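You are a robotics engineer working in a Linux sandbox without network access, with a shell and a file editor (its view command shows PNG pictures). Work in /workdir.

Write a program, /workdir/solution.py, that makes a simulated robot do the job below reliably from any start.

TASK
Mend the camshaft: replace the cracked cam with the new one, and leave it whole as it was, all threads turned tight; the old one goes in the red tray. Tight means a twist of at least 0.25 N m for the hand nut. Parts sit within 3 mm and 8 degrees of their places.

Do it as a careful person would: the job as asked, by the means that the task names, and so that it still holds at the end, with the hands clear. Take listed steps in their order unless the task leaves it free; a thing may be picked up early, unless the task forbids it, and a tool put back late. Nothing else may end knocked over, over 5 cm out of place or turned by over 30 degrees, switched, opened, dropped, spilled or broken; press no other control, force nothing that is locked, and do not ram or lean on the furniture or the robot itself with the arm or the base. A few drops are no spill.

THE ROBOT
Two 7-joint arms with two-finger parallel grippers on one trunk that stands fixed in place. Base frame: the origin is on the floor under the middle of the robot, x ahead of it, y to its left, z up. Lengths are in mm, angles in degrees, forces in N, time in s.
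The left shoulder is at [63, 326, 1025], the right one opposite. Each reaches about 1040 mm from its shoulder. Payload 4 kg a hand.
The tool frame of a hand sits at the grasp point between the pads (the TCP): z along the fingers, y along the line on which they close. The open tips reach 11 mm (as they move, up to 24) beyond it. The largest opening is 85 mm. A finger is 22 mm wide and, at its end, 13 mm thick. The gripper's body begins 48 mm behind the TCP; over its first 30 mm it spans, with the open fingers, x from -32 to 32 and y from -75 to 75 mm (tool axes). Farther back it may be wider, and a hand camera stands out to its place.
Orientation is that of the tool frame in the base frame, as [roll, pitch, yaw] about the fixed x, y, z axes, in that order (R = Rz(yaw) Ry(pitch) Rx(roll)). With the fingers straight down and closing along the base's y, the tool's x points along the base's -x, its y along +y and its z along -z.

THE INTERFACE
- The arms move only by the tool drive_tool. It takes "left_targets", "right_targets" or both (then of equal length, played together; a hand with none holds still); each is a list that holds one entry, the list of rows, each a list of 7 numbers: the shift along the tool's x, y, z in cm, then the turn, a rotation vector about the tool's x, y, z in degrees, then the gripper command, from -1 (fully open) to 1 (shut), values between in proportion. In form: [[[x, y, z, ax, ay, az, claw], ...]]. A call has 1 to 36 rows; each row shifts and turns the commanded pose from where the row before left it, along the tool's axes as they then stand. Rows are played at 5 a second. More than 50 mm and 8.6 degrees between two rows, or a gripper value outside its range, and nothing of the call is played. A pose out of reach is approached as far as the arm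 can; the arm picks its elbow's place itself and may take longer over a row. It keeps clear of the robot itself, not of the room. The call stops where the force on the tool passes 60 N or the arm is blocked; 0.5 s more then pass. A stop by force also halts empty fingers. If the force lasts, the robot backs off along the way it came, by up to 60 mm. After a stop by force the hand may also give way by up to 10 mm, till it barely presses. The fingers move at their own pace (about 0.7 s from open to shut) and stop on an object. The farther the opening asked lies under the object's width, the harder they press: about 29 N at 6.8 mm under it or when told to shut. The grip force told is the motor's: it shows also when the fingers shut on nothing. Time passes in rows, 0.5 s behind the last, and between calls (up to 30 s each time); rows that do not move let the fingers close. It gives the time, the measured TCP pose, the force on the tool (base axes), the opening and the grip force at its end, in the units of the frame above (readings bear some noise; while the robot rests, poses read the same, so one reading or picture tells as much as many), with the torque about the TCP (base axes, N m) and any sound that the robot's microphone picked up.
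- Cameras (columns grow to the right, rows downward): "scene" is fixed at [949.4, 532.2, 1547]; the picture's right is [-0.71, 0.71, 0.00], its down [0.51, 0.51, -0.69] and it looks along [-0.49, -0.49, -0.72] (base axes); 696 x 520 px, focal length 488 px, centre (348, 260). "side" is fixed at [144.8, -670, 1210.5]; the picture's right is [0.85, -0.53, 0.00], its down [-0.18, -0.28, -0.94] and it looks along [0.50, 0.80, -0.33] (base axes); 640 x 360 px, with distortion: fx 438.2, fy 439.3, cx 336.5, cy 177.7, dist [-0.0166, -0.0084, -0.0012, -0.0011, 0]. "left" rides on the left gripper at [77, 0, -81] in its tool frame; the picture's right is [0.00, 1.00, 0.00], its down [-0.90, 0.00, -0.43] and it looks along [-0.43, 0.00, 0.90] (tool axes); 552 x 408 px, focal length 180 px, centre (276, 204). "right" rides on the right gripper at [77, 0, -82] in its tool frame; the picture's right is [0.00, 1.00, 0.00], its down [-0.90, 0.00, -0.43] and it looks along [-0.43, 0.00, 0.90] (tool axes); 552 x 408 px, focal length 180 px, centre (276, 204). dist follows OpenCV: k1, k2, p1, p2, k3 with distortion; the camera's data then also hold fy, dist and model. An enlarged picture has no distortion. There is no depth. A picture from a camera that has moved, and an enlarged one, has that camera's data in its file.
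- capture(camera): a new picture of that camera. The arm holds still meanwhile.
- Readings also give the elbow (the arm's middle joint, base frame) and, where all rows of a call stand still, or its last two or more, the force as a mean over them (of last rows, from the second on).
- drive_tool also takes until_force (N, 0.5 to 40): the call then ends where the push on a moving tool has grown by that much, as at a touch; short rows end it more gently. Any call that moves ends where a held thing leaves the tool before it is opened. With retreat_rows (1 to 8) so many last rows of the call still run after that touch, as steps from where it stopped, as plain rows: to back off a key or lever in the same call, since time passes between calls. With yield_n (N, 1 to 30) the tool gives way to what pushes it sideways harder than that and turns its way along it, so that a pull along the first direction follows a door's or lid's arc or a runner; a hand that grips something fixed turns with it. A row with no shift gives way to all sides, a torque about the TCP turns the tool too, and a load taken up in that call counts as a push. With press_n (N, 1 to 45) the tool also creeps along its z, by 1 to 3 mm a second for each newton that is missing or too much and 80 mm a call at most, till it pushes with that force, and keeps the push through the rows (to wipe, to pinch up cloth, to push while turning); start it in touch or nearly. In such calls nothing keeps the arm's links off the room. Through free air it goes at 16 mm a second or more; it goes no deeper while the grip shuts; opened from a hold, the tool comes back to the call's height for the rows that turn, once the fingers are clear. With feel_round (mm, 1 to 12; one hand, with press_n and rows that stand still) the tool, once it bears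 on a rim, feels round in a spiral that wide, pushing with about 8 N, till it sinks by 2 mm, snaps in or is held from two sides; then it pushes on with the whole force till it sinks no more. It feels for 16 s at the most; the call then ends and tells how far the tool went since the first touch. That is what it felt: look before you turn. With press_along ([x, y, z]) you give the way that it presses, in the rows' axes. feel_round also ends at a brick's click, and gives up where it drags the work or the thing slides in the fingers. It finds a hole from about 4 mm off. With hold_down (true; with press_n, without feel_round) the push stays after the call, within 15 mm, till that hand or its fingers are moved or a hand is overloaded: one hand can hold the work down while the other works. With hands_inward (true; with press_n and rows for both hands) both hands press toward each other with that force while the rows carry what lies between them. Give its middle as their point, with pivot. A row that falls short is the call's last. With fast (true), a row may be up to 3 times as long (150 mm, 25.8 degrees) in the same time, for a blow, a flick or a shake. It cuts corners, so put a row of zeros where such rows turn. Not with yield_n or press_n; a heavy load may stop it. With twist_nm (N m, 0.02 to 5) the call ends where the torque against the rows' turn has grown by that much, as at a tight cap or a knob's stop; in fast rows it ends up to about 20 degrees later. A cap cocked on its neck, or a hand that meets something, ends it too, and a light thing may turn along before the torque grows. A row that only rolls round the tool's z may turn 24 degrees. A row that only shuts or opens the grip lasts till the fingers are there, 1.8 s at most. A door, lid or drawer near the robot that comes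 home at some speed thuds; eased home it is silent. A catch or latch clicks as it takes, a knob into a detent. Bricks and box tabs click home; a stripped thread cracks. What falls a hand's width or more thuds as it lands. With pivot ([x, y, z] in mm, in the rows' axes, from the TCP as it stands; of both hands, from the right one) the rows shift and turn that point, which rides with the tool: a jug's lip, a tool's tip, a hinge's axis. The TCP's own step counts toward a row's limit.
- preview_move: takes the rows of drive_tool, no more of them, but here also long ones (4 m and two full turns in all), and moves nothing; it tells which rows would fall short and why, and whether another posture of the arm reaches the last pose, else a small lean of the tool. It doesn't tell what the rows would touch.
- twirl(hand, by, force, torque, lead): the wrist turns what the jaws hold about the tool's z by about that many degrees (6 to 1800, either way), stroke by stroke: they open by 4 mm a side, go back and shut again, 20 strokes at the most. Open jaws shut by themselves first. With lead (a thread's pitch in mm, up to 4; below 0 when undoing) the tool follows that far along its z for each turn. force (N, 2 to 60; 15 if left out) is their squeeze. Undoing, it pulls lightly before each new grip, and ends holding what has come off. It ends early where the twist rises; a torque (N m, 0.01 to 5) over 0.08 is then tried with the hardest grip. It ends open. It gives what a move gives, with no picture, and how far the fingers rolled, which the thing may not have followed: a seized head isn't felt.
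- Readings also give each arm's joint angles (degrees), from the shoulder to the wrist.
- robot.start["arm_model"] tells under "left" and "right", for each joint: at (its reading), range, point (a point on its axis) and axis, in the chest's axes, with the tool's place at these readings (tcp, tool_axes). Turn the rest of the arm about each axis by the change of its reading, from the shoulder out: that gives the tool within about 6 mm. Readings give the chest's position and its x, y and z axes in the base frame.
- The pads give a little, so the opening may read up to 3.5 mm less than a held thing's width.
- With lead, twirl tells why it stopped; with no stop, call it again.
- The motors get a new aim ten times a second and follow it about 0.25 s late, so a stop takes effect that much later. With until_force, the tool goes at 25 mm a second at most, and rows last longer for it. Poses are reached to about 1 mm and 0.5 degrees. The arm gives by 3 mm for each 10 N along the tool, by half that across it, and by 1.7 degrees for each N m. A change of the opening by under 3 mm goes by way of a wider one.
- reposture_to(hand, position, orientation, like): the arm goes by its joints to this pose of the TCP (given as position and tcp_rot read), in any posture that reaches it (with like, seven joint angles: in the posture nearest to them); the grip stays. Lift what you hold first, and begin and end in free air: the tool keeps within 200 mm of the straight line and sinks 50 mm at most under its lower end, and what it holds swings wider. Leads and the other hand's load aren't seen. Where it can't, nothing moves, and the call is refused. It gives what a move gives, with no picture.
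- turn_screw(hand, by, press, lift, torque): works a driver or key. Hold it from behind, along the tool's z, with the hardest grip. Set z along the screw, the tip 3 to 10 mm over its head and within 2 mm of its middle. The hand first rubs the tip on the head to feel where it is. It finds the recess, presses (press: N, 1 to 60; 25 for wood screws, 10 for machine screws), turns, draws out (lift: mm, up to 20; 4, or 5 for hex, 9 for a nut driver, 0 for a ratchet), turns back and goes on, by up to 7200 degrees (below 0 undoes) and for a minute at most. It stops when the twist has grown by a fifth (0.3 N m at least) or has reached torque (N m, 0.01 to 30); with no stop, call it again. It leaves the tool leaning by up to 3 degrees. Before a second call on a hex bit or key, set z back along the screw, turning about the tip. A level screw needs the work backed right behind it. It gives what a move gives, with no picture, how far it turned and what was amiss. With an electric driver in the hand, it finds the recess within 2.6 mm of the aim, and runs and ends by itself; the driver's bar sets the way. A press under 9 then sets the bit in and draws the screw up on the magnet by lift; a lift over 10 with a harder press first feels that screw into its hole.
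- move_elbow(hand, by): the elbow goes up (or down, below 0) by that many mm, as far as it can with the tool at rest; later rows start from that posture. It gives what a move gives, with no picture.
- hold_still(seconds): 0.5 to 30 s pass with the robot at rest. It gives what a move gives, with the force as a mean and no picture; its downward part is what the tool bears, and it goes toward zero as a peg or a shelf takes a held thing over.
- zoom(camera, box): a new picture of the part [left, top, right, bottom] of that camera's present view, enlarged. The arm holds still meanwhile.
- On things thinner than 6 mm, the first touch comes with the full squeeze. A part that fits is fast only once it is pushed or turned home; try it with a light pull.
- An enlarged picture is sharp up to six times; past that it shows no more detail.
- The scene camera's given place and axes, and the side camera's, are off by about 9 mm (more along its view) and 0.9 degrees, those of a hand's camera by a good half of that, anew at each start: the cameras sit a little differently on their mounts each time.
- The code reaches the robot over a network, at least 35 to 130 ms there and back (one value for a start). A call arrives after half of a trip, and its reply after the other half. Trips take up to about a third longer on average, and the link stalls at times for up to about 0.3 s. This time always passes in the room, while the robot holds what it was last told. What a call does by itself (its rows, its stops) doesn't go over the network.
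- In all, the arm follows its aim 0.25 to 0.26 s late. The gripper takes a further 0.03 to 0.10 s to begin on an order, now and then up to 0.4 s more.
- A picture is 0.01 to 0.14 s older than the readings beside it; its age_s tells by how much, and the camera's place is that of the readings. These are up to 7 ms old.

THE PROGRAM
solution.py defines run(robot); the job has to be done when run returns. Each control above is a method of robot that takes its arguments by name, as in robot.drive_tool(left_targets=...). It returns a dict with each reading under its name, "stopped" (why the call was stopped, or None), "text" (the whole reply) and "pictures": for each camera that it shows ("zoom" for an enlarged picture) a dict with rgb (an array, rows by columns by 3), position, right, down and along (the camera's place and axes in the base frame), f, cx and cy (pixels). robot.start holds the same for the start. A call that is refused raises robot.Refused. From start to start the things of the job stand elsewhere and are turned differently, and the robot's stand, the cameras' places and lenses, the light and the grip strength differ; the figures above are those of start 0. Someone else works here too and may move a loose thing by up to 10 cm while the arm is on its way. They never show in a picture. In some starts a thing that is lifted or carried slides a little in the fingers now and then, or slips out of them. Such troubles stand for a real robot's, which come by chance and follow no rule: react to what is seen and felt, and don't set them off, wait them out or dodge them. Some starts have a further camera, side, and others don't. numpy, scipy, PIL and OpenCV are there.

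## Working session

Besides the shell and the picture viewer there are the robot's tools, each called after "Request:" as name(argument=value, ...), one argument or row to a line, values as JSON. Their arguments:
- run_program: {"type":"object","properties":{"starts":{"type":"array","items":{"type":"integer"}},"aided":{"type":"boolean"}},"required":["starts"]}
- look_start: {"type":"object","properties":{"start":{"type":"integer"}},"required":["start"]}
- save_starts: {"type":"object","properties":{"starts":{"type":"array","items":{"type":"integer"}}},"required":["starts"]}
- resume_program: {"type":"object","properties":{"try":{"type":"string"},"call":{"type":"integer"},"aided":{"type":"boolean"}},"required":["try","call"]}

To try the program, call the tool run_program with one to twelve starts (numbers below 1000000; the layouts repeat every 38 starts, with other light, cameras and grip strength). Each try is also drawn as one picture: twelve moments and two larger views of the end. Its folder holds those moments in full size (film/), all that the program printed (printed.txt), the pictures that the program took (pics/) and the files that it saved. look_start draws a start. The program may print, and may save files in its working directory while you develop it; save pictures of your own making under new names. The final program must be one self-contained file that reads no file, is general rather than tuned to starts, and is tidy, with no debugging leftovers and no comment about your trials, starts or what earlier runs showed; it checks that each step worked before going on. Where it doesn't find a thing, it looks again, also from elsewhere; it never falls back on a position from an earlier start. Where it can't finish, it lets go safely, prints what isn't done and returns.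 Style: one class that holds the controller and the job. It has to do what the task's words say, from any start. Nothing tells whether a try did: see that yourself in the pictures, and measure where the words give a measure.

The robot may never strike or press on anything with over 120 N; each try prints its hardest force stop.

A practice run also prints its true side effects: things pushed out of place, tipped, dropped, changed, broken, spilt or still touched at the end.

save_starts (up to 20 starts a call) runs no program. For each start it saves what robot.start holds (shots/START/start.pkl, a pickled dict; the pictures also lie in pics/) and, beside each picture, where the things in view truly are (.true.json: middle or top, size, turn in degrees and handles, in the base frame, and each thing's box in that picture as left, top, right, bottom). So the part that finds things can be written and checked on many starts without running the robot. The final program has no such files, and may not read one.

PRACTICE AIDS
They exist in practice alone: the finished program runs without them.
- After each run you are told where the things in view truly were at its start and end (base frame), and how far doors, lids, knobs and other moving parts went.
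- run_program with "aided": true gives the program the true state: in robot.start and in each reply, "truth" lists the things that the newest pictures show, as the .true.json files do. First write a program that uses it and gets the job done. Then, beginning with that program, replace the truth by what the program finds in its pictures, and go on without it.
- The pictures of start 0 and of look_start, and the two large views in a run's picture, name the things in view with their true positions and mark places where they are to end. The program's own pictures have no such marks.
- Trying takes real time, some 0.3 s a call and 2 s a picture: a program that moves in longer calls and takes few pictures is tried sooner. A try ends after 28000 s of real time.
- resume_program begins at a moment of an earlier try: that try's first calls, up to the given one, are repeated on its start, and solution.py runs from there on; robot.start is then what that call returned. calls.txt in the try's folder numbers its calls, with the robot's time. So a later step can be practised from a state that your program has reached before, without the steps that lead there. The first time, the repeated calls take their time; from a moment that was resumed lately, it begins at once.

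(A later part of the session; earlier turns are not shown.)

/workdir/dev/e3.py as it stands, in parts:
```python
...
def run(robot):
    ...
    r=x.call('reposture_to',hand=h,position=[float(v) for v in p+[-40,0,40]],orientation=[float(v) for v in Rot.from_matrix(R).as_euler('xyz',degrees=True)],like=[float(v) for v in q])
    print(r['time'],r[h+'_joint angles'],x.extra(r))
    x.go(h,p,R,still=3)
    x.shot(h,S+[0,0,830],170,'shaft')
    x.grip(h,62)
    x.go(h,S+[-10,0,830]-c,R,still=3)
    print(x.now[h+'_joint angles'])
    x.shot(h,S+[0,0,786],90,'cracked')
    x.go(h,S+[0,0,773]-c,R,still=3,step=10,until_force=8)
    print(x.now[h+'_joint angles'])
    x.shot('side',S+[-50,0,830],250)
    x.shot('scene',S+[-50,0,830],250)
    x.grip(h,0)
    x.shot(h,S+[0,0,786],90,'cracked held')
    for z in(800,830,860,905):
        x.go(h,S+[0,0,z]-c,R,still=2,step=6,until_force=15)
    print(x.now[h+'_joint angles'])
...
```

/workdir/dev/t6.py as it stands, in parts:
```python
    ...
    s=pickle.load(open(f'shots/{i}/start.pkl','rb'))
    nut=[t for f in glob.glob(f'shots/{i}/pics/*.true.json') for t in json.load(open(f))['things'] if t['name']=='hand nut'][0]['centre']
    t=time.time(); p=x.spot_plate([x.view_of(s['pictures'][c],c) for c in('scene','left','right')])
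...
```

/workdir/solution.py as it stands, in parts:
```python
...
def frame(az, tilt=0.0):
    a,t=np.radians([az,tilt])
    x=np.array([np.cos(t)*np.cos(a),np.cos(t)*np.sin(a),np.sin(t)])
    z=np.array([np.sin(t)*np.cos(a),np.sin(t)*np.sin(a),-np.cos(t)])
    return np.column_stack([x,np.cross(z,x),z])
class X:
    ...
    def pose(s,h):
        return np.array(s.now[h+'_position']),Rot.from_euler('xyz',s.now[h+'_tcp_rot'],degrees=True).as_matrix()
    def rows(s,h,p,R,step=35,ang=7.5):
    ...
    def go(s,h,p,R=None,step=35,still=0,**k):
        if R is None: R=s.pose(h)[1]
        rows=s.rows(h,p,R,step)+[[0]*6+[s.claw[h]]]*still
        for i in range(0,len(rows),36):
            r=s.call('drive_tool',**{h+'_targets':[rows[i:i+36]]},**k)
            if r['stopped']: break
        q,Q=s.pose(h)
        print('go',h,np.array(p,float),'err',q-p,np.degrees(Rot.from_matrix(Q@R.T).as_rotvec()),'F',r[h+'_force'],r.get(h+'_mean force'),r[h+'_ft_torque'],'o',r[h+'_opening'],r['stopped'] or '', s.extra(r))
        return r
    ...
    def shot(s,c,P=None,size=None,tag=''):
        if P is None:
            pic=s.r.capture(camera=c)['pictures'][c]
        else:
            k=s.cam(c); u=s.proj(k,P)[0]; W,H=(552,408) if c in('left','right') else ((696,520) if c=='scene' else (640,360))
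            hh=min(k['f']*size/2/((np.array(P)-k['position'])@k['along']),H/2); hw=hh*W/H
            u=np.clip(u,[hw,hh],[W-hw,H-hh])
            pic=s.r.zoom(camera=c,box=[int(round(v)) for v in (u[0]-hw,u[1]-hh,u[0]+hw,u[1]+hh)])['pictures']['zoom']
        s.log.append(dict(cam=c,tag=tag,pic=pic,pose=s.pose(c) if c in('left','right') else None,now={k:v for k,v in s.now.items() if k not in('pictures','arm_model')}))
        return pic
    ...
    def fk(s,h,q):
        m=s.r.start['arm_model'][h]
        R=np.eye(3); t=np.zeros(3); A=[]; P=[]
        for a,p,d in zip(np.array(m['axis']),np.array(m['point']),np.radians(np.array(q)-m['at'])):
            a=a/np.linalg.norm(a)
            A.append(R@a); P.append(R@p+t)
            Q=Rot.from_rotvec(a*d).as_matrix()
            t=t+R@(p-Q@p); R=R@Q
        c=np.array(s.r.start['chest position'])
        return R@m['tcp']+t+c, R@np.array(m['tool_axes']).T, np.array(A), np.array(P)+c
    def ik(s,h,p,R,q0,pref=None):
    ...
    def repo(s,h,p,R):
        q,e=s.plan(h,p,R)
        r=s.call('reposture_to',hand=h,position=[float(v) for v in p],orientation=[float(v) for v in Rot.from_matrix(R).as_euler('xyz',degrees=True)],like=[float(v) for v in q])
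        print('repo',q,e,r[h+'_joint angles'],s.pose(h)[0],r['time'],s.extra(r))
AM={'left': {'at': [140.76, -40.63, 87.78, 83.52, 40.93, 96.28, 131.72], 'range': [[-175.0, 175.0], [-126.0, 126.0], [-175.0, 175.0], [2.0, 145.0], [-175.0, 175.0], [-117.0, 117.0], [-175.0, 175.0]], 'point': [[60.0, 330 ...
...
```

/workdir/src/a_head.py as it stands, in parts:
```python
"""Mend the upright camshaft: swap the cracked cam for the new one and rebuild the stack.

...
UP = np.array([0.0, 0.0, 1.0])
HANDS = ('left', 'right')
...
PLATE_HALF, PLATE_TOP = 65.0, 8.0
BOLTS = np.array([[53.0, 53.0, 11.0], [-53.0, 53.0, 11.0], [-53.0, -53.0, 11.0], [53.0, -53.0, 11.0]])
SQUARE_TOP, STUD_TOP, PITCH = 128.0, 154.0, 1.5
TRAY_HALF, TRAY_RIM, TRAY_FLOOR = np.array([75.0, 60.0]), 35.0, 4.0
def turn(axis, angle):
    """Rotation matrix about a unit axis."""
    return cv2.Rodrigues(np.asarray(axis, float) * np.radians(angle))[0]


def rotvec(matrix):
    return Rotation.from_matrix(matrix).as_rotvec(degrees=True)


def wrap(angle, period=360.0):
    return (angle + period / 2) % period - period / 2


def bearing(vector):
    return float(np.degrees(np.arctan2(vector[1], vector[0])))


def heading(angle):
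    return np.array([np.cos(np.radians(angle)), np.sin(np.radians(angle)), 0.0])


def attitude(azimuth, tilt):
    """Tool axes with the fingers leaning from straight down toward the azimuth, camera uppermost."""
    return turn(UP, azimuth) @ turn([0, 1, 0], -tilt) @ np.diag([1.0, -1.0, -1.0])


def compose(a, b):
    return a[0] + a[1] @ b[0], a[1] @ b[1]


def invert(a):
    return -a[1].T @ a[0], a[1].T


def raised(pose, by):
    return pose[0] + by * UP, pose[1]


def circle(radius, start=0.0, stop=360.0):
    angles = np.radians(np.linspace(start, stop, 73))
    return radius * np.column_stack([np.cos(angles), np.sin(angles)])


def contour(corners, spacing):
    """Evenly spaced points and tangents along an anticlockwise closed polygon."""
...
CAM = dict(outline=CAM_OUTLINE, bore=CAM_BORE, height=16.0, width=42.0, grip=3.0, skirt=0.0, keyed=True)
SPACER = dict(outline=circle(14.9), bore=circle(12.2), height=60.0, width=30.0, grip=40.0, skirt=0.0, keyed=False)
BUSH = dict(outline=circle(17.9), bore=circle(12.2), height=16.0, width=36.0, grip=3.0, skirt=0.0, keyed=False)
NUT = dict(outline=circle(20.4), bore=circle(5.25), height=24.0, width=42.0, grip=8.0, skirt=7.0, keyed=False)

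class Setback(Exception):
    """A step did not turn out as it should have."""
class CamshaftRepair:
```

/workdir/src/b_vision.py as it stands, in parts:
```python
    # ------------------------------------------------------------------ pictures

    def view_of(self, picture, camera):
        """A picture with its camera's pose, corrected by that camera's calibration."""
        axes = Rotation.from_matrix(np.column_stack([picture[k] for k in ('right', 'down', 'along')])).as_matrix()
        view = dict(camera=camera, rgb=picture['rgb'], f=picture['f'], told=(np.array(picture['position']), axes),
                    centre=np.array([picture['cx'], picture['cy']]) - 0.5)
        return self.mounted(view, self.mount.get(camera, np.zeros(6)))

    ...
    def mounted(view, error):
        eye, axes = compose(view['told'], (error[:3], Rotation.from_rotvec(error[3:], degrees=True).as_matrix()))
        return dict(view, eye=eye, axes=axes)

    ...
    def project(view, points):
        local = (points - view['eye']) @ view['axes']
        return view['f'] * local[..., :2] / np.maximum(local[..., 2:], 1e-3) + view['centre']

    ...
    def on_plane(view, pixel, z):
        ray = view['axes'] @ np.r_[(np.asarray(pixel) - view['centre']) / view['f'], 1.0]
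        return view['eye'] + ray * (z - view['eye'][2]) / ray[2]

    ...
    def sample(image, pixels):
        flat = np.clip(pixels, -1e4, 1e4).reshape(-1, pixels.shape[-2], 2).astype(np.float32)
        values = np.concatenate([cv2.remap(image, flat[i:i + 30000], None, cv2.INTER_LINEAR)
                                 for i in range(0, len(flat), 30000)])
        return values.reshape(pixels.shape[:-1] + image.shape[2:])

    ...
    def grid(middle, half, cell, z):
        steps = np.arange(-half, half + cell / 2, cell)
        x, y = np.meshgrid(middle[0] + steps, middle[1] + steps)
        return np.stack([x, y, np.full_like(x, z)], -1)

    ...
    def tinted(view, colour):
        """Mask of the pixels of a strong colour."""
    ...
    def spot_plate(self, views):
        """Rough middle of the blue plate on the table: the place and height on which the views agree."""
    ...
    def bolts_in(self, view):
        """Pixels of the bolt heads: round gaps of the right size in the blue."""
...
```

View /workdir/dev/m.png

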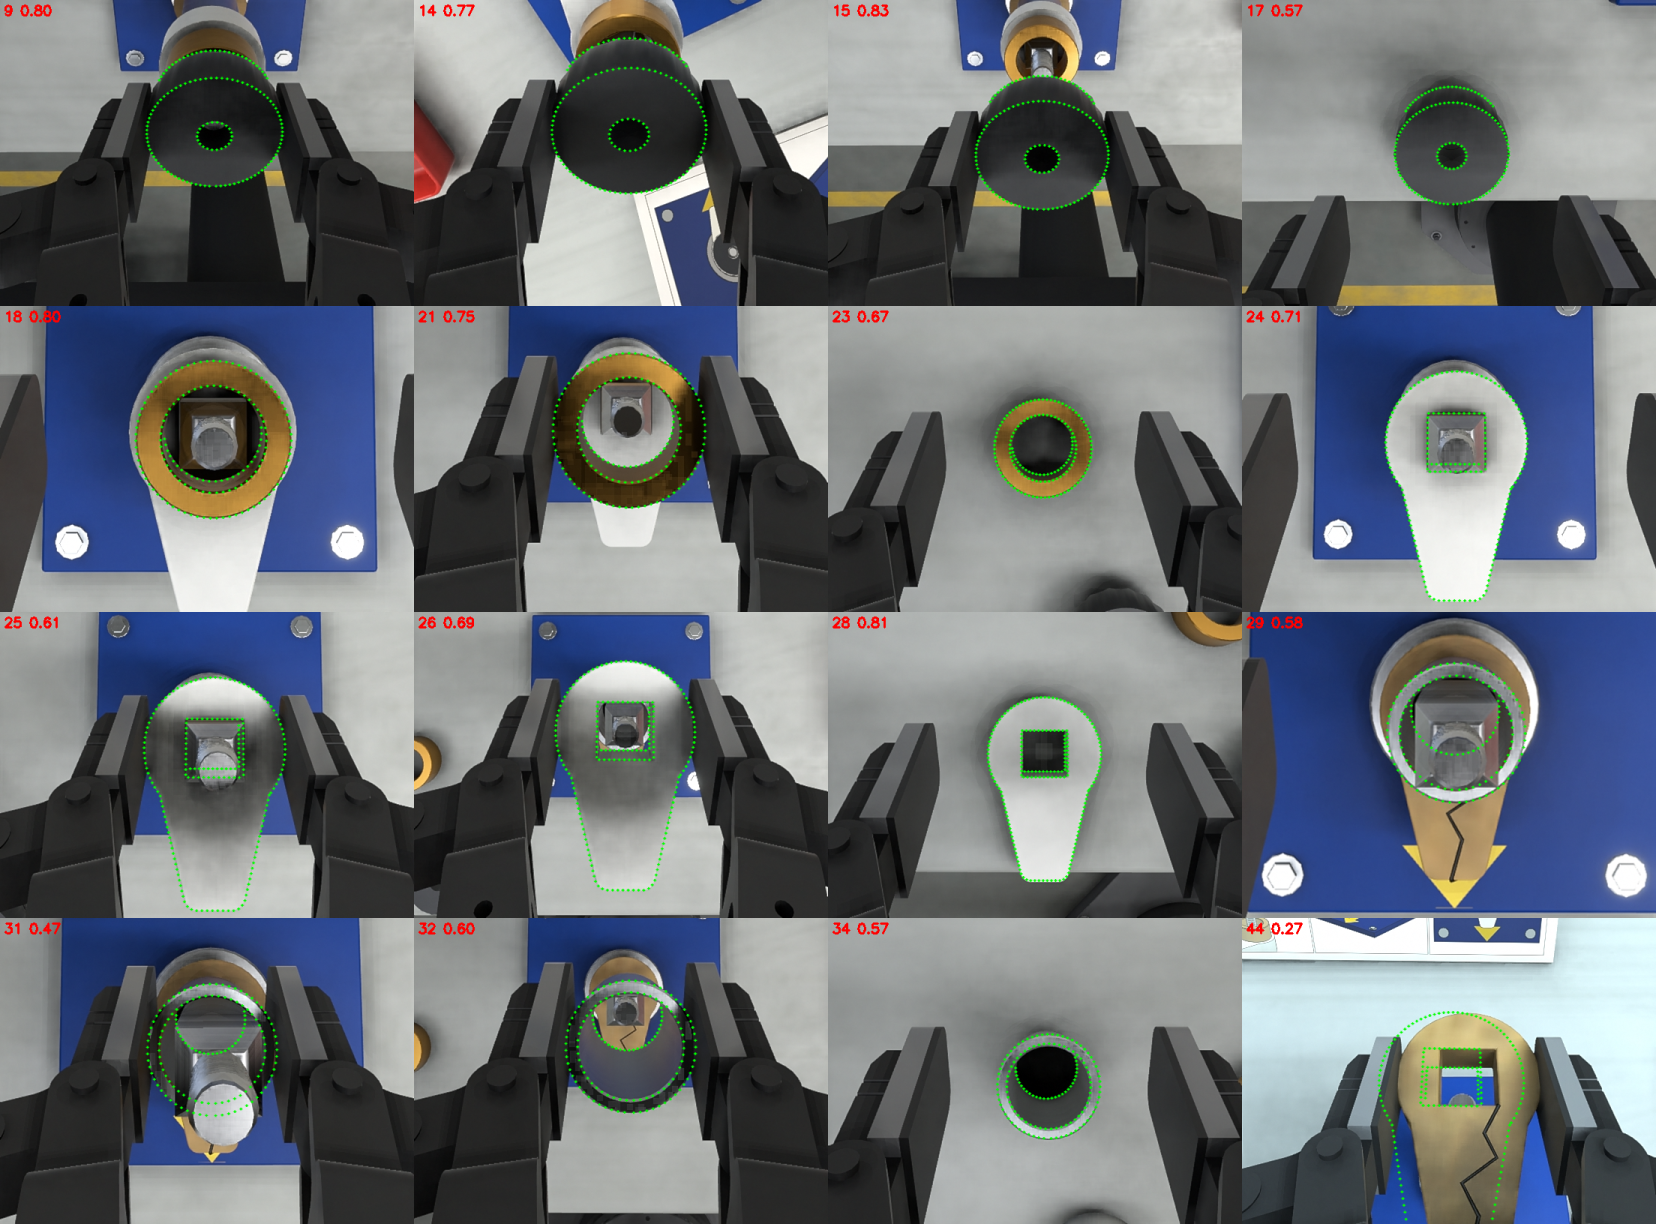

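```bash
cd /workdir; cat > src/a2_init.py <<'E'
    """Controller and job."""

    def __init__(self, robot):
        self.robot = robot
        self.now = dict(robot.start)
        self.arms = robot.start['arm_model']
        self.chest = (np.array(robot.start['chest position']), np.array(robot.start['chest axes']).T)
        self.shoulder = {h: self.chest[0] + self.chest[1] @ self.arms[h]['point'][1] for h in HANDS}
        self.aim = {h: self.pose(h) for h in HANDS}
        self.claw = {h: -1.0 for h in HANDS}
        self.hand = None
        self.held, self.hold = None, None
        self.mount, self.sightings = {}, []
        self.base, self.nose = None, None
        self.tray, self.cells, self.room = None, None, None

        def part(name, shape, seat, colour, where='shaft'):
            return dict(shape, name=name, seat=seat, colour=colour, where=where, pose=None)

        self.cracked = part('cracked cam', CAM, 30.0, 'brown')
        self.spare = part('new cam', CAM, 30.0, 'pale', where=None)
        self.spacer = part('spacer tube', SPACER, 46.0, 'pale')
        self.cam = part('upper cam', CAM, 106.0, 'pale')
        self.bush = part('bearing bush', BUSH, 122.0, 'brown')
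        self.nut = part('hand nut', NUT, 138.0, 'dark')
        self.parts = [self.cracked, self.spare, self.spacer, self.cam, self.bush, self.nut]

    @property
    def table(self):
        return self.base[2]

    def seat_of(self, part):
        return self.base + part['seat'] * UP, turn(UP, self.nose)

    # ------------------------------------------------------------------ arms

    def call(self, control, **arguments):
        reply = getattr(self.robot, control)(**arguments)
        self.now.update(reply)
        return reply

    def pose(self, hand):
        angles = self.now[hand + '_tcp_rot']
        return np.array(self.now[hand + '_position']), Rotation.from_euler('xyz', angles, degrees=True).as_matrix()

    def outward(self, hand, point):
        """Bearing of a point from the hand's shoulder."""
        return bearing(point - self.shoulder[hand])

    def chain(self, hand, joints):
        """Tool pose, joint axes and joint places at the given joint angles."""
        arm, link, axes, places = self.arms[hand], self.chest, [], []
        for axis, point, angle in zip(np.array(arm['axis']), np.array(arm['point']), joints - np.array(arm['at'])):
            axes.append(link[1] @ axis)
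            places.append(link[0] + link[1] @ point)
            rotation = turn(axis, angle)
            link = compose(link, (point - rotation @ point, rotation))
        return compose(link, (np.array(arm['tcp']), np.array(arm['tool_axes']).T)), np.array(axes), np.array(places)

    def solve(self, hand, goal, joints):
        """Elbow-up joint angles for a pose, well inside the joints' ranges, or None."""
        low, high = np.array(self.arms[hand]['range']).T + np.array([[8, 8, 8, 16, 8, 6, 10], [-8, -8, -8, -5, -8, -6, -10]])
        joints = np.array(joints, float)
        for _ in range(30):
            (position, rotation), axes, places = self.chain(hand, joints)
            error = np.r_[(goal[0] - position) / 300, np.radians(rotvec(goal[1] @ rotation.T))]
            if np.linalg.norm(error) < 0.004:
                return joints
            jacobian = np.vstack([np.cross(axes, position - places).T / 300, axes.T]) * [1, 1, 0, 1, 1, 1, 1]
            step = np.degrees(jacobian.T @ np.linalg.solve(jacobian @ jacobian.T + 1e-3 * np.eye(6), error))
            joints = np.clip(joints + step * min(1.0, 25 / np.abs(step).max()), low, high)
        return None

    def posture(self, hand, goal, flipped):
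        """Joint angles for a pose with the wrist bent down or, for steep side grasps, flipped up."""
        if np.linalg.norm(goal[0] - 310 * goal[1][:, 2] - self.shoulder[hand]) > 735:
            return None
        outward = self.outward(hand, goal[0])
        swivel = -wrap(bearing(np.cross(UP, goal[1][:, 1])) - outward)
        seed = [outward * (1 if hand == 'right' else -1), 40, 0, 90, 0, -45 if flipped else 55, 0 if flipped else swivel]
        joints = self.solve(hand, goal, seed)
        return joints if joints is not None and joints[5] * (-1 if flipped else 1) > 10 else None

    def path(self, hand, start, goal, stride, swing, eased=False):
        """Poses from start to goal, turning about the vertical the way that the last joint has room for."""
        outward = [self.outward(hand, p) for p, _ in (start, goal)]
        facing = [wrap(bearing(np.cross(UP, r[:, 1])) - out) for (_, r), out in zip((start, goal), outward)]
        yaw = facing[1] - facing[0] + wrap(outward[1] - outward[0])
        lean = rotvec(start[1].T @ turn(UP, -yaw) @ goal[1])
        count = max(np.linalg.norm(goal[0] - start[0]) / stride, (abs(yaw) + np.linalg.norm(lean)) / swing, 1.0)
        shares = np.linspace(0, 1, int(np.ceil(count * (1.5 if eased else 1))) + 1)[1:]
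        if eased:
            shares = shares ** 2 * (3 - 2 * shares)
        return [(start[0] + s * (goal[0] - start[0]),
                 turn(UP, s * yaw) @ start[1] @ Rotation.from_rotvec(s * lean, degrees=True).as_matrix()) for s in shares]

    def rows(self, hand, poses):
        steps = (compose(invert(a), b) for a, b in zip([self.aim[hand]] + poses, poses))
        return [[*(shift / 10).tolist(), *rotvec(rotation).tolist(), self.claw[hand]] for shift, rotation in steps]

    def in_reach(self, hand, goals):
        """Whether the arm, as it stands, can pass through these poses."""
        poses = [p for a, b in zip([self.aim[hand]] + goals, goals) for p in self.path(hand, a, b, 200, 45)]
        reply = self.robot.preview_move(**{hand + '_targets': [self.rows(hand, poses)[:36]]})
        return 'every row is in reach' in reply['text']

    def move(self, goal, stride=45.0, touch=None, hand=None):
        """Go straight to a pose. Returns True where a touch of the given force ended the move."""
        hand = hand or self.hand
        poses = self.path(hand, self.aim[hand], goal, stride, 8.0, eased=touch is None)
        rows = self.rows(hand, poses) + [[0.0] * 6 + [self.claw[hand]]] * 3
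        options = {'until_force': touch} if touch else {}
        for first in range(0, len(rows), 36):
            reply = self.call('drive_tool', **{hand + '_targets': [rows[first:first + 36]]}, **options)
            if reply['stopped'] or 'out of reach' in reply['text']:
                self.aim[hand] = self.pose(hand)
                self.check_hold()
                if touch and 'as much as was asked' in str(reply['stopped']):
                    return True
                raise Setback(reply['stopped'] or f'the {hand} hand fell short of its aim')
        position, rotation = self.pose(hand)
        trust = 0.0 if np.linalg.norm(self.force(hand)) > 1.5 else 0.4
        self.aim[hand] = (goal[0] + trust * (position - goal[0]),
                          Rotation.from_rotvec(trust * rotvec(rotation @ goal[1].T), degrees=True).as_matrix() @ goal[1])
        self.check_hold()
        return False

    def force(self, hand):
        return np.array(self.now.get(hand + '_mean force', self.now[hand + '_force']))

    def fingers(self, opening):
        """Ask for an opening; returns the one reached."""
        hand = self.hand
        self.claw[hand] = float(np.clip(1 - 2 * opening / 85, -1, 1))
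        return self.call('drive_tool', **{hand + '_targets': [[[0.0] * 6 + [self.claw[hand]]] * 3]})[hand + '_opening']

    def check_hold(self):
        if self.held and self.now[self.hand + '_opening'] < self.held['span'] - 8:
            part, self.held = self.held, None
            part.update(where=None, pose=compose(self.pose(self.hand), self.hold))
            raise Setback(f"the {part['name']} slipped out of the fingers")

    def reposture(self, hand, goal, flipped):
        joints = self.posture(hand, goal, flipped)
        like = {} if joints is None else {'like': joints.tolist()}
        angles = Rotation.from_matrix(goal[1]).as_euler('xyz', degrees=True)
        try:
            self.call('reposture_to', hand=hand, position=goal[0].tolist(), orientation=angles.tolist(), **like)
        except self.robot.Refused:
            return False
        self.aim[hand] = self.pose(hand)
        return True

    def rest_pose(self, hand, flipped):
        """High up, and off to the hand's own side of the work."""
        azimuth = self.outward(hand, self.base) + (50 if hand == 'left' else -50)
        position = self.shoulder[hand] + (600 if flipped else 350) * heading(azimuth)
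        return np.r_[position[:2], self.table + 380], attitude(azimuth, 60 if flipped else 0)

    def flipped(self, hand):
        return self.now[hand + '_joint angles'][5] < 0

    def withdraw(self, hand):
        """Take a hand up and away from the work."""
        goal = self.rest_pose(hand, self.flipped(hand))
        if np.linalg.norm(self.aim[hand][0] - goal[0]) < 30:
            return
        climb = self.table + 230 - self.aim[hand][0][2]
        if climb > 5:
            inward = 0.4 * max(climb - 60, 0) * heading(self.outward(hand, self.aim[hand][0]))
            above = raised(self.aim[hand], climb)
            self.move(above if self.in_reach(hand, [above]) else (above[0] - inward, above[1]), hand=hand)
        if self.in_reach(hand, [goal]):
            self.move(goal, hand=hand)
        elif not self.reposture(hand, goal, self.flipped(hand)):
            raise Setback(f'the {hand} hand cannot withdraw')

    def engage(self, hand, flipped, goals):
        """Make this the working hand, in a posture from which it reaches the given poses."""
        self.withdraw('left' if hand == 'right' else 'right')
        self.hand = hand
        if self.flipped(hand) == flipped and self.in_reach(hand, self.route(goals[0]) + goals[1:]):
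            return True
        self.withdraw(hand)
        front = (goals[0][0] - 80 * heading(self.outward(hand, goals[0][0])))[:2]
        for goal in ((np.r_[front, self.table + 330], goals[0][1]), self.rest_pose(hand, flipped)):
            if self.posture(hand, goal, flipped) is not None and self.reposture(hand, goal, flipped):
                break
        return self.in_reach(hand, self.route(goals[0]) + goals[1:])

    # ------------------------------------------------------------------ keeping clear

    def obstacles(self, but=None):
        """Upright prisms: middle with the height of the top, yaw, half sides, rounding."""
        stack = max([p['seat'] + p['height'] for p in self.parts if p['where'] == 'shaft'] + [0.0])
        prisms = [(self.base + PLATE_TOP * UP + 4 * UP, self.nose, (PLATE_HALF, PLATE_HALF), 0.0),
                  (self.base + 30 * UP, 0.0, (0, 0), 30.0), (self.base + STUD_TOP * UP, 0.0, (0, 0), 12.0),
                  (self.base + stack * UP, 0.0, (0, 0), 21.0)]
        if self.tray:
            for k in range(4):
                yaw = bearing(self.tray[1][:, 0]) + 90 * k
                wall = self.tray[0] + (TRAY_HALF[k % 2] - 2) * heading(yaw) + TRAY_RIM * UP
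                prisms.append((wall, yaw, (0, TRAY_HALF[1 - k % 2]), 3.0))
        for part in self.parts:
            if part is not but and part['where'] in ('shaft', 'table'):
                prisms.append(self.prism(part, part['pose']))
        return prisms

    @staticmethod
    def prism(part, pose):
        nose = 12.0 * part['keyed']
        return (pose[0] + pose[1] @ [nose, 0, part['height']], bearing(pose[1][:, 0]), (nose, 0), part['width'] / 2)

    @staticmethod
    def hull(opening):
        """Points that fill the hand, in the tool frame."""
        pad, tip = opening / 2, tip_reach(opening)
        boxes = [(-20, 20, -44, 44, -100, -47), (-55, -31, -17, 17, -120, -80), (65, 99, -13, 13, -116, -81),
                 (-38, 38, -38, 38, -220, -100), (38, 78, -45, 45, -165, -137)]
        for s in (1, -1):
            boxes += [(-11, 11, s * pad, s * (pad + 13), tip - 40, tip), (-9, 9, s * 62, s * 76, -95, -30),
                      (-14, 14, s * (pad + 4), s * (pad + 33), tip - 57, tip - 38)]
        return np.vstack([np.stack(np.meshgrid(*(np.linspace(a, b, int(abs(b - a) / 16) + 2)
                                                 for a, b in zip(box[::2], box[1::2]))), -1).reshape(-1, 3) for box in boxes])

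    @staticmethod
    def clearance(points, prisms):
        gap = np.inf
        for top, yaw, half, rounding in prisms:
            local = (points - top) @ turn(UP, yaw)
            beside = np.linalg.norm(np.maximum(np.abs(local[:, :2]) - half, 0), axis=1) - rounding
            gap = min(gap, np.maximum(beside, local[:, 2]).min())
        return gap

    def route(self, goal):
        """Up, across and down to a pose, as low as leaves a margin over everything on the way."""
        hand, start = self.hand, self.aim[self.hand]
        points = self.hull(self.now[hand + '_opening'])
        if self.held:
            points = np.vstack([points, contour(self.held['outline'], 8.0)[0] @ self.hold[1].T + self.hold[0]])
        prisms = self.obstacles()
        for z in np.arange(min(start[0][2], goal[0][2]), self.table + 300, 10.0):
            over = [raised(end, max(z - end[0][2], 0)) for end in (start, goal)]
            swept = np.vstack([points @ r.T + p for p, r in self.path(hand, over[0], over[1], 20, 12)])
            if self.clearance(swept, prisms) > 11 and swept[:, 2].min() > self.table + 20:
                break
        return [o for o, end in zip(over, (start, goal)) if o[0][2] > end[0][2] + 1] + [goal]

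    def travel(self, goal):
        for pose in self.route(goal):
            self.move(pose, stride=35.0 if self.held else 45.0)

E
python3 - <<'E'
s=open('/workdir/src/a_head.py').read()
s=s.replace('''def circle(radius''','''def tip_reach(opening):
    """How far the finger tips stand beyond the TCP."""
    return 24.0 - 13.0 * (opening / 85.0) ** 2


def circle(radius''').replace('circle(20.4)','circle(20.7)')
open('/workdir/src/a_head.py','w').write(s)
E
cat > src/c_survey.py <<'E'

    def look(self, point, size, hand=None):
        """An enlarged picture from a hand's camera of a patch of that size round a point."""
        hand = hand or self.hand
        whole = self.robot.start['pictures'][hand]
        height, width = whole['rgb'].shape[:2]
        told = compose(self.pose(hand), self.lens[hand])
        view = self.mounted(dict(told=told, f=whole['f'], centre=np.array([whole['cx'], whole['cy']])),
                            self.mount.get(hand, np.zeros(6)))
        depth = max((point - view['eye']) @ view['axes'][:, 2], 20.0)
        half = np.clip(whole['f'] * size / 2 / depth, height / 12, height / 2 - 1) * np.array([width / height, 1.0])
        middle = np.clip(self.project(view, point), half, [width, height] - half)
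        box = np.round(np.r_[middle - half, middle + half]).astype(int).tolist()
        return self.view_of(self.robot.zoom(camera=hand, box=box)['pictures']['zoom'], hand)

    def find_fixture(self):
        """Find the plate from where the hands stand, else from a fan of other places."""
        views = [self.view_of(self.robot.start['pictures'][c], c) for c in ('scene',) + HANDS]
        for azimuth in (None, 0, 35, -35):
            if azimuth is not None:
                for hand, side in zip(HANDS, (0, 0) if azimuth == 0 else (10, -10)):
                    lookout = self.shoulder[hand] + 400 * heading(azimuth + side) + 170 * UP
                    self.reposture(hand, (lookout, attitude(azimuth + side, 20)), False)
                views = [self.view_of(self.robot.capture(camera=c)['pictures'][c], c) for c in ('scene',) + HANDS]
            self.base = self.spot_plate(views)
            if self.base is not None:
                self.nose = bearing(self.chest[0] - self.base)
                return
        raise Setback('the camshaft is nowhere to be seen')

    def calibrate(self, hand):
        """Look at the plate's bolts from several sides to fix the plate's pose and the camera's mounting."""
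        outward = self.outward(hand, self.base)
        far = np.linalg.norm((self.base - self.shoulder[hand])[:2]) > 800
        goals = []
        for azimuth, tilt, roll in ((0, 0, 0), (30, 0, -45), (0, 14, 0), (-30, 0, 45), (0, -8, 70), (0, -8, -70)):
            rotation = attitude(outward + azimuth / (1 + far), tilt + (58 if far else 24)) @ turn(UP, roll)
            goals.append((self.base + (150 if far else 110) * UP - 145 * rotation[:, 2], rotation))
        goals = [g for g in goals if self.posture(hand, g, far) is not None]
        if len(goals) < 3:
            raise Setback(f'the {hand} hand cannot get a look at the plate')
        self.engage(hand, far, goals[:1])
        views = []
        for goal in goals:
            if not self.in_reach(hand, self.route(goal)):
                continue
            self.travel(goal)
            views.append(self.look(self.base + 10 * UP, 200 if self.sightings else 250))
            self.sight_bolts(views[-1])
            if sum(view['camera'] == hand for view, _, _ in self.sightings) >= 13 and len(views) >= 4:
                break
        if sum(view['camera'] == hand for view, _, _ in self.sightings) < 8:
            raise Setback(f'the {hand} camera does not show the bolts of the plate')
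        return [self.mounted(view, self.mount[hand]) for view in views]

    def sight_bolts(self, view):
        pixels = self.bolts_in(view)
        spots = np.array([self.on_plane(view, p, self.table + BOLTS[0, 2]) for p in pixels]).reshape(-1, 3)
        if not self.sightings:
            pairs = [(a, b) for a, b in itertools.combinations(spots, 2) if abs(np.linalg.norm(a - b) - 150) < 18]
            if not pairs:
                return
            a, b = pairs[0]
            self.base = np.r_[(a + b)[:2] / 2, self.table]
            self.nose += wrap(bearing(a - b) - 45 - self.nose, 90)
        for pixel, spot in zip(pixels, spots):
            gaps = np.linalg.norm(BOLTS @ turn(UP, self.nose).T + self.base - spot, axis=1)
            if gaps.min() < 22:
                self.sightings.append((view, BOLTS[gaps.argmin()], pixel))
        if self.sightings:
            self.adjust()

    def adjust(self):
        """Least squares over all bolt sightings for the plate's pose and the mounting errors."""
        hands = sorted({view['camera'] for view, _, _ in self.sightings})

        def misses(values):
            errors = dict(zip(hands, values[4:].reshape(-1, 6)))
            out = [(self.project(self.mounted(view, errors[view['camera']]), values[:3] + turn(UP, values[3]) @ bolt) - pixel)
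                   * 300 / view['f'] / 0.15 for view, bolt, pixel in self.sightings]
            return np.concatenate(out + [error / [6, 6, 6, 0.6, 0.6, 0.6] for error in errors.values()])

        values = np.r_[self.base, self.nose, np.concatenate([self.mount.get(h, np.zeros(6)) for h in hands])]
        values = least_squares(misses, least_squares(misses, values).x, loss='cauchy', f_scale=2.0).x
        self.base, self.nose = values[:3], float(values[3])
        self.mount = dict(zip(hands, values[4:].reshape(-1, 6)))

    def read_arrow(self, views):
        """Settle which side of the plate carries the yellow arrow, along which the noses lie."""
        patch = self.grid((52, 0), 8, 1.0, PLATE_TOP)
        masks = [self.tinted(view, 'yellow').astype(np.float32) for view in views]
        votes = [sum(self.sample(mask, self.project(view, self.base + patch @ turn(UP, self.nose + 90 * k).T)).mean()
                     for view, mask in zip(views, masks)) for k in range(4)]
        if max(votes) < 0.15:
            raise Setback('the arrow on the plate is not to be seen')
        quarter = 90 * int(np.argmax(votes))
        self.nose = wrap(self.nose + quarter)
        self.sightings = [(view, turn(UP, -quarter) @ bolt, pixel) for view, bolt, pixel in self.sightings]

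    def overlook(self, aside):
        """Pictures of the table from high above, that far to the left of the camshaft."""
        ahead, left = heading(self.nose + 180), heading(self.nose - 90)
        middle = self.base + aside * left
        for hand in sorted(HANDS, key=lambda h: (h not in self.mount, np.linalg.norm(self.shoulder[h] - middle))):
            for back in (150, 230):
                goal = (middle - back * ahead + 320 * UP, attitude(self.nose + 180, 22))
                if self.posture(hand, goal, False) is not None and self.engage(hand, False, [goal]):
                    self.travel(goal)
                    self.fingers(85)
                    return [self.look(middle + side * left + 30 * ahead, 520) for side in (-210, 210)]
        return []
E
cat > dev/dbg.py <<'E'

import pickle as _pk
np.set_printoptions(precision=2, suppress=True, linewidth=170)
def run(robot):
    x=CamshaftRepair(robot); out={}
    x.lens={h:compose(invert(x.pose(h)),x.view_of(robot.start['pictures'][h],h)['told']) for h in HANDS}
    x.find_fixture(); print(x.base)
    for p in x.parts: p['pose']=x.seat_of(p)
    order=sorted(HANDS,key=lambda h:-np.linalg.norm(x.shoulder[h]-x.base))
    for h in order:
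        out[h]=x.calibrate(h); print(h,x.now['time'],x.base,x.nose,x.mount,len(x.sightings),x.now[h+'_joint angles'])
    x.read_arrow(out['left']+out['right']); print(x.nose)
    for p in x.parts: p['pose']=x.seat_of(p)
    out['over']=x.overlook(0); print(x.now['time'])
    out.update(base=x.base,nose=x.nose,mount=x.mount,sightings=x.sightings)
    _pk.dump(out,open('log.pkl','wb'))
E
cat src/a_head.py src/a2_init.py src/b_vision.py src/c_survey.py dev/dbg.py > solution.py
```

```text
(no output)
```

Request:
run_program(
  starts=[0,3,4,6,10,13,14,20,30,32],
)

```text
start 0: the program ran to its end; ended at 68 s after 38 calls; force stops 0; side effects: none; picture: runs/009_start0/film.png
truly, at the start (base frame, mm): cam middle [663.0, 342.0, 748.0], turned -168.0 degrees; spacer tube middle [585.0, 50.0, 816.0], turned -90.0 degrees; cam middle [573.0, 50.0, 854.0], turned -90.0 degrees; bearing bush middle [585.0, 50.0, 870.0], turned -90.0 degrees; hand nut middle [585.0, 50.0, 890.0], turned -90.0 degrees; cracked cam middle [573.0, 50.0, 778.0], turned -90.0 degrees; worn tray top [600.0, -203.0, 744.0], turned -96.0 degrees
truly, at the end (base frame, mm): cam middle [663.0, 342.0, 748.0], turned -168.0 degrees; spacer tube middle [585.0, 50.0, 816.0], turned -90.0 degrees; cam middle [573.0, 50.0, 854.0], turned -90.0 degrees; bearing bush middle [585.0, 50.0, 870.0], turned -90.0 degrees; hand nut middle [585.0, 50.0, 890.0], turned -90.0 degrees; cracked cam middle [573.0, 50.0, 778.0], turned -90.0 degrees; worn tray top [600.0, -203.0, 744.0], turned -96.0 degrees; red tray middle [600.0, -203.0, 757.0], turned -96.0 degrees
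[588.  48. 732.]
right 34.0 [584.26  49.92 741.4 ] -179.60729617788405 {'right': array([-3.35, -0.83, -0.03,  0.29, -0.45, -0.36])} 13 [59.1, 36.3, 42.4, 77.9, -30.7, 59.9, -47.8]
left 59.6 [584.27  50.81 739.25] -180.4557113520996 {'left': array([-2.37,  4.94,  0.67,  0.1 , -0.09,  0.51]), 'right': array([-3.02, -2.09,  1.79,  0.17, -0.68,  0.51])} 26 [164.7, -59.9, 81.8, 88.9, 72.2, 87.0, 20.4]
179.54428864790043
67.4

start 3: the program ran to its end; ended at 68 s after 37 calls; force stops 0; side effects: none; picture: runs/009_start3/film.png
truly, at the start (base frame, mm): cam middle [730.0, 59.0, 748.0], turned 79.0 degrees; spacer tube middle [635.0, -100.0, 816.0], turned -90.0 degrees; cam middle [623.0, -100.0, 854.0], turned -90.0 degrees; bearing bush middle [635.0, -100.0, 870.0], turned -90.0 degrees; hand nut middle [635.0, -100.0, 890.0], turned -90.0 degrees; cracked cam middle [623.0, -100.0, 778.0], turned -90.0 degrees; worn tray top [712.0, -363.0, 744.0], turned -84.0 degrees
truly, at the end (base frame, mm): cam middle [730.0, 59.0, 748.0], turned 79.0 degrees; spacer tube middle [635.0, -100.0, 816.0], turned -90.0 degrees; cam middle [623.0, -100.0, 854.0], turned -90.0 degrees; bearing bush middle [635.0, -100.0, 870.0], turned -90.0 degrees; hand nut middle [635.0, -100.0, 890.0], turned -90.0 degrees; cracked cam middle [623.0, -100.0, 778.0], turned -90.0 degrees; worn tray top [712.0, -363.0, 744.0], turned -84.0 degrees
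[ 636. -104.  732.]
left 34.0 [ 635.4  -100.71  738.93] 179.9299461324617 {'left': array([-2.35,  4.28, -3.55, -0.15,  0.01, -0.1 ])} 13 [13.7, 42.7, -28.2, 66.9, 6.2, 53.9, 77.9]
right 62.4 [ 634.64 -100.29  741.24] 180.42597568521566 {'left': array([-1.81,  3.45, -6.03, -0.41, -0.02, -0.53]), 'right': array([ 2.17,  0.01,  4.12, -0.31,  0.12,  0.09])} 27 [0.4, 32.7, -35.5, 81.5, 24.7, 56.5, -87.7]
-179.5740243147843
68.2

start 4: the program ran to its end; ended at 65 s after 38 calls; force stops 0; side effects: none; picture: runs/009_start4/film.png
truly, at the start (base frame, mm): cam middle [441.0, 341.0, 748.0], turned -10.0 degrees; spacer tube middle [485.0, 50.0, 816.0], turned -90.0 degrees; cam middle [473.0, 50.0, 854.0], turned -90.0 degrees; bearing bush middle [485.0, 50.0, 870.0], turned -90.0 degrees; hand nut middle [485.0, 50.0, 890.0], turned -90.0 degrees; cracked cam middle [473.0, 50.0, 778.0], turned -90.0 degrees; worn tray top [492.0, -234.0, 744.0], turned -74.0 degrees; red tray middle [492.0, -234.0, 757.0], turned -74.0 degrees; camshaft leaflet middle [760.0, 287.0, 873.0], turned -103.0 degrees
truly, at the end (base frame, mm): cam middle [441.0, 341.0, 748.0], turned -10.0 degrees; spacer tube middle [485.0, 50.0, 816.0], turned -90.0 degrees; cam middle [473.0, 50.0, 854.0], turned -90.0 degrees; bearing bush middle [485.0, 50.0, 870.0], turned -90.0 degrees; hand nut middle [485.0, 50.0, 890.0], turned -90.0 degrees; cracked cam middle [473.0, 50.0, 778.0], turned -90.0 degrees; worn tray top [492.0, -234.0, 744.0], turned -74.0 degrees; red tray middle [492.0, -234.0, 757.0], turned -74.0 degrees
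[476.  56. 732.]
right 32.9 [484.62  50.37 738.93] -180.4321921384281 {'right': array([ 3.25,  1.84,  9.34,  0.4 , -0.57,  0.8 ])} 13 [48.5, 22.0, 8.1, 93.9, -4.7, 48.2, -65.3]
left 57.4 [485.27  50.41 738.63] -179.46270267316515 {'left': array([ 0.56, -0.12, -5.17,  0.28,  0.36, -1.  ]), 'right': array([ 3.18,  1.81,  9.89,  0.45, -0.38, -0.15])} 26 [68.8, 17.4, 46.2, 104.7, -19.7, 48.4, 88.8]
-179.46270267316515
65.0

start 6: the program ran to its end; ended at 70 s after 39 calls; force stops 0; side effects: none; picture: runs/009_start6/film.png
truly, at the start (base frame, mm): cam middle [789.0, 253.0, 748.0], turned 113.0 degrees; spacer tube middle [685.0, -100.0, 816.0], turned -90.0 degrees; cam middle [673.0, -100.0, 854.0], turned -90.0 degrees; bearing bush middle [685.0, -100.0, 870.0], turned -90.0 degrees; hand nut middle [685.0, -100.0, 890.0], turned -90.0 degrees; cracked cam middle [673.0, -100.0, 778.0], turned -90.0 degrees; worn tray top [747.0, -357.0, 744.0], turned -121.0 degrees
truly, at the end (base frame, mm): cam middle [789.0, 253.0, 748.0], turned 113.0 degrees; spacer tube middle [685.0, -100.0, 816.0], turned -90.0 degrees; cam middle [673.0, -100.0, 854.0], turned -90.0 degrees; bearing bush middle [685.0, -100.0, 870.0], turned -90.0 degrees; hand nut middle [685.0, -100.0, 890.0], turned -90.0 degrees; cracked cam middle [673.0, -100.0, 778.0], turned -90.0 degrees; worn tray top [747.0, -357.0, 744.0], turned -121.0 degrees
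[700. -96. 722.]
left 36.4 [684.74 -98.51 739.15] 179.71114564176705 {'left': array([ 0.15, -2.58,  1.4 ,  0.24,  0.52,  0.03])} 15 [34.8, 51.6, 4.4, 41.6, -4.2, 70.9, 72.5]
right 64.3 [685.16 -98.68 738.51] 179.47218917184003 {'left': array([-0.83, -1.99,  2.45,  0.41,  0.66,  0.22]), 'right': array([ 3.18, -0.7 ,  0.7 ,  0.16, -0.1 ,  0.78])} 29 [28.4, 32.0, -3.4, 80.1, 22.3, 51.3, -96.7]
179.47218917184
69.9

start 10: the program ran to its end; ended at 74 s after 41 calls; force stops 0; side effects: none; picture: runs/009_start10/film.png
truly, at the start (base frame, mm): cam middle [390.0, -89.0, 748.0], turned -20.0 degrees; spacer tube middle [485.0, -100.0, 816.0], turned -90.0 degrees; cam middle [473.0, -100.0, 854.0], turned -90.0 degrees; bearing bush middle [485.0, -100.0, 870.0], turned -90.0 degrees; hand nut middle [485.0, -100.0, 890.0], turned -90.0 degrees; cracked cam middle [473.0, -100.0, 778.0], turned -90.0 degrees; worn tray top [449.0, -271.0, 744.0], turned -95.0 degrees; red tray middle [449.0, -271.0, 757.0], turned -95.0 degrees; camshaft leaflet middle [838.0, 51.0, 873.0], turned -72.0 degrees
truly, at the end (base frame, mm): cam middle [390.0, -89.0, 748.0], turned -20.0 degrees; spacer tube middle [485.0, -100.0, 816.0], turned -90.0 degrees; cam middle [473.0, -100.0, 854.0], turned -90.0 degrees; bearing bush middle [485.0, -100.0, 870.0], turned -90.0 degrees; hand nut middle [485.0, -100.0, 890.0], turned -90.0 degrees; cracked cam middle [473.0, -100.0, 778.0], turned -90.0 degrees; worn tray top [449.0, -271.0, 744.0], turned -95.0 degrees; red tray middle [449.0, -271.0, 757.0], turned -95.0 degrees
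[484. -88. 722.]
left 42.0 [485.68 -99.1  740.18] 179.87458921548674 {'left': array([ 1.48,  1.  , -8.35,  0.57, -0.28,  0.01])} 15 [66.3, 28.0, 33.3, 90.1, -21.5, 51.3, -51.6]
right 67.8 [485.73 -99.67 738.65] 180.50818929550096 {'left': array([ 1.31, -0.57, -7.33,  0.38, -0.13, -0.62]), 'right': array([-4.47,  2.82,  0.04, -0.05, -0.2 , -0.53])} 29 [86.9, 27.2, 83.3, 109.0, -39.6, 57.2, -30.5]
-179.49181070449902
73.3

start 13: the program ran to its end; ended at 68 s after 37 calls; force stops 0; side effects: none; picture: runs/009_start13/film.png
truly, at the start (base frame, mm): cam middle [642.0, -59.0, 748.0], turned 64.0 degrees; spacer tube middle [535.0, -100.0, 816.0], turned -90.0 degrees; cam middle [523.0, -100.0, 854.0], turned -90.0 degrees; bearing bush middle [535.0, -100.0, 870.0], turned -90.0 degrees; hand nut middle [535.0, -100.0, 890.0], turned -90.0 degrees; cracked cam middle [523.0, -100.0, 778.0], turned -90.0 degrees; worn tray top [618.0, -334.0, 744.0], turned -111.0 degrees; red tray middle [618.0, -334.0, 757.0], turned -111.0 degrees
truly, at the end (base frame, mm): cam middle [642.0, -59.0, 748.0], turned 64.0 degrees; spacer tube middle [535.0, -100.0, 816.0], turned -90.0 degrees; cam middle [523.0, -100.0, 854.0], turned -90.0 degrees; bearing bush middle [535.0, -100.0, 870.0], turned -90.0 degrees; hand nut middle [535.0, -100.0, 890.0], turned -90.0 degrees; cracked cam middle [523.0, -100.0, 778.0], turned -90.0 degrees; worn tray top [618.0, -334.0, 744.0], turned -111.0 degrees
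[524. -96. 752.]
left 33.8 [ 535.52 -102.09  739.91] 180.0007683611493 {'left': array([-2.13,  2.98,  1.29,  0.08,  0.06,  0.25])} 13 [8.4, 31.8, -37.1, 85.1, 6.8, 48.5, 76.4]
right 61.8 [ 534.77 -101.81  741.31] 180.732824370064 {'left': array([-1.82,  2.68, -0.54, -0.05,  0.13, -0.44]), 'right': array([-0.68,  5.72,  7.6 , -0.16,  0.28, -0.85])} 26 [-2.7, 21.1, -38.6, 99.0, 20.0, 49.4, -87.8]
-179.267175629936
67.4

start 14: the program ran to its end; ended at 68 s after 38 calls; force stops 0; side effects: none; picture: runs/009_start14/film.png
truly, at the start (base frame, mm): cam middle [361.0, 546.0, 748.0], turned 10.0 degrees; spacer tube middle [449.0, 449.0, 816.0], turned -45.0 degrees; cam middle [440.0, 440.0, 854.0], turned -45.0 degrees; bearing bush middle [449.0, 449.0, 870.0], turned -45.0 degrees; hand nut middle [449.0, 449.0, 890.0], turned -45.0 degrees; cracked cam middle [440.0, 440.0, 778.0], turned -45.0 degrees; worn tray top [697.0, 208.0, 744.0], turned -62.0 degrees; camshaft leaflet middle [578.0, 680.0, 873.0], turned -61.0 degrees
truly, at the end (base frame, mm): cam middle [361.0, 546.0, 748.0], turned 10.0 degrees; spacer tube middle [449.0, 449.0, 816.0], turned -45.0 degrees; cam middle [440.0, 440.0, 854.0], turned -45.0 degrees; bearing bush middle [449.0, 449.0, 870.0], turned -45.0 degrees; hand nut middle [449.0, 449.0, 890.0], turned -45.0 degrees; cracked cam middle [440.0, 440.0, 778.0], turned -45.0 degrees; worn tray top [697.0, 208.0, 744.0], turned -62.0 degrees
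[452. 440. 742.]
right 34.2 [448.2  448.19 739.57] -135.31174922734675 {'right': array([ 5.1 ,  2.96, -3.49, -0.2 ,  0.24,  0.12])} 12 [75.9, 40.0, 3.0, 93.1, -69.3, -21.6, 7.5]
left 60.6 [449.29 448.55 738.92] -134.92070886604975 {'left': array([ 2.53,  1.39, -3.96,  0.24, -0.35, -0.18]), 'right': array([ 5.57,  2.52, -2.32, -0.23,  0.24, -0.3 ])} 26 [-3.0, 0.8, 15.1, 119.6, -1.4, 43.4, 72.8]
-134.92070886604975
68.1

start 20: the program ran to its end; ended at 66 s after 38 calls; force stops 0; side effects: none; picture: runs/009_start20/film.png
truly, at the start (base frame, mm): cam middle [519.0, -148.0, 748.0], turned 20.0 degrees; spacer tube middle [585.0, -50.0, 816.0], turned -90.0 degrees; cam middle [573.0, -50.0, 854.0], turned -90.0 degrees; bearing bush middle [585.0, -50.0, 870.0], turned -90.0 degrees; hand nut middle [585.0, -50.0, 890.0], turned -90.0 degrees; cracked cam middle [573.0, -50.0, 778.0], turned -90.0 degrees; worn tray top [624.0, -305.0, 744.0], turned -56.0 degrees; red tray middle [624.0, -305.0, 757.0], turned -56.0 degrees
truly, at the end (base frame, mm): cam middle [519.0, -148.0, 748.0], turned 20.0 degrees; spacer tube middle [585.0, -50.0, 816.0], turned -90.0 degrees; cam middle [573.0, -50.0, 854.0], turned -90.0 degrees; bearing bush middle [585.0, -50.0, 870.0], turned -90.0 degrees; hand nut middle [585.0, -50.0, 890.0], turned -90.0 degrees; cracked cam middle [573.0, -50.0, 778.0], turned -90.0 degrees; worn tray top [624.0, -305.0, 744.0], turned -56.0 degrees; red tray middle [624.0, -305.0, 757.0], turned -56.0 degrees
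[588. -48. 732.]
left 33.1 [585.53 -49.57 740.58] 179.89772306515175 {'left': array([-4.41,  0.23, -3.3 ,  0.21,  0.2 , -0.23])} 13 [45.3, 33.0, 17.2, 76.3, -12.5, 56.5, 79.5]
right 60.2 [585.28 -50.29 739.81] 181.08133393369792 {'left': array([-3.25,  0.34, -2.9 ,  0.25,  0.21, -1.45]), 'right': array([-3.9 , -3.14, -9.28, -0.07,  0.35, -1.16])} 27 [4.8, 29.8, -36.7, 85.8, 23.9, 55.4, -88.5]
-178.91866606630208
65.6

start 30: the program ran to its end; ended at 69 s after 40 calls; force stops 0; side effects: none; picture: runs/009_start30/film.png
truly, at the start (base frame, mm): cam middle [276.0, 617.0, 748.0], turned -133.0 degrees; spacer tube middle [414.0, 484.0, 816.0], turned -45.0 degrees; cam middle [405.0, 476.0, 854.0], turned -45.0 degrees; bearing bush middle [414.0, 484.0, 870.0], turned -45.0 degrees; hand nut middle [414.0, 484.0, 890.0], turned -45.0 degrees; cracked cam middle [405.0, 476.0, 778.0], turned -45.0 degrees; worn tray top [647.0, 289.0, 744.0], turned -53.0 degrees
truly, at the end (base frame, mm): cam middle [276.0, 617.0, 748.0], turned -133.0 degrees; spacer tube middle [414.0, 484.0, 816.0], turned -45.0 degrees; cam middle [405.0, 476.0, 854.0], turned -45.0 degrees; bearing bush middle [414.0, 484.0, 870.0], turned -45.0 degrees; hand nut middle [414.0, 484.0, 890.0], turned -45.0 degrees; cracked cam middle [405.0, 476.0, 778.0], turned -45.0 degrees; worn tray top [647.0, 289.0, 744.0], turned -53.0 degrees
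[404. 488. 732.]
right 33.4 [413.47 484.76 740.15] -135.0701901670239 {'right': array([ 2.6 ,  2.67,  6.04, -0.62,  0.  ,  0.4 ])} 12 [84.1, 43.3, 10.7, 88.7, -72.1, -16.4, 6.8]
left 61.3 [412.85 485.69 739.43] -135.46386229503818 {'left': array([ 2.91,  6.63, -1.43, -0.07,  0.39,  0.48]), 'right': array([ 2.24,  3.16,  6.89, -0.51, -0.02,  0.87])} 26 [95.0, 5.4, 127.4, 123.1, -9.4, 44.7, 84.1]
-135.46386229503818
68.7

start 32: the program ran to its end; ended at 73 s after 41 calls; force stops 0; side effects: none; picture: runs/009_start32/film.png
truly, at the start (base frame, mm): cam middle [478.0, 149.0, 748.0], turned -177.0 degrees; spacer tube middle [535.0, -50.0, 816.0], turned -90.0 degrees; cam middle [523.0, -50.0, 854.0], turned -90.0 degrees; bearing bush middle [535.0, -50.0, 870.0], turned -90.0 degrees; hand nut middle [535.0, -50.0, 890.0], turned -90.0 degrees; cracked cam middle [523.0, -50.0, 778.0], turned -90.0 degrees; worn tray top [508.0, -224.0, 744.0], turned -94.0 degrees; red tray middle [508.0, -224.0, 757.0], turned -94.0 degrees
truly, at the end (base frame, mm): cam middle [478.0, 149.0, 748.0], turned -177.0 degrees; spacer tube middle [535.0, -50.0, 816.0], turned -90.0 degrees; cam middle [523.0, -50.0, 854.0], turned -90.0 degrees; bearing bush middle [535.0, -50.0, 870.0], turned -90.0 degrees; hand nut middle [535.0, -50.0, 890.0], turned -90.0 degrees; cracked cam middle [523.0, -50.0, 778.0], turned -90.0 degrees; worn tray top [508.0, -224.0, 744.0], turned -94.0 degrees; red tray middle [508.0, -224.0, 757.0], turned -94.0 degrees
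[532. -48. 722.]
left 42.0 [536.39 -50.41 739.64] 179.54651605116763 {'left': array([-1.11, -0.62, -7.2 ,  0.12,  0.07,  0.23])} 15 [57.0, 29.0, 28.9, 87.4, -19.2, 52.2, -53.8]
right 67.7 [535.9  -50.7  739.49] 180.78746289983604 {'left': array([-0.68, -1.  , -7.39,  0.02,  0.23, -1.02]), 'right': array([ 0.95,  5.15,  5.74, -0.4 ,  0.28, -1.09])} 28 [161.9, -39.0, 102.7, 97.3, 49.8, 63.5, -110.0]
-179.21253710016396
73.2
```

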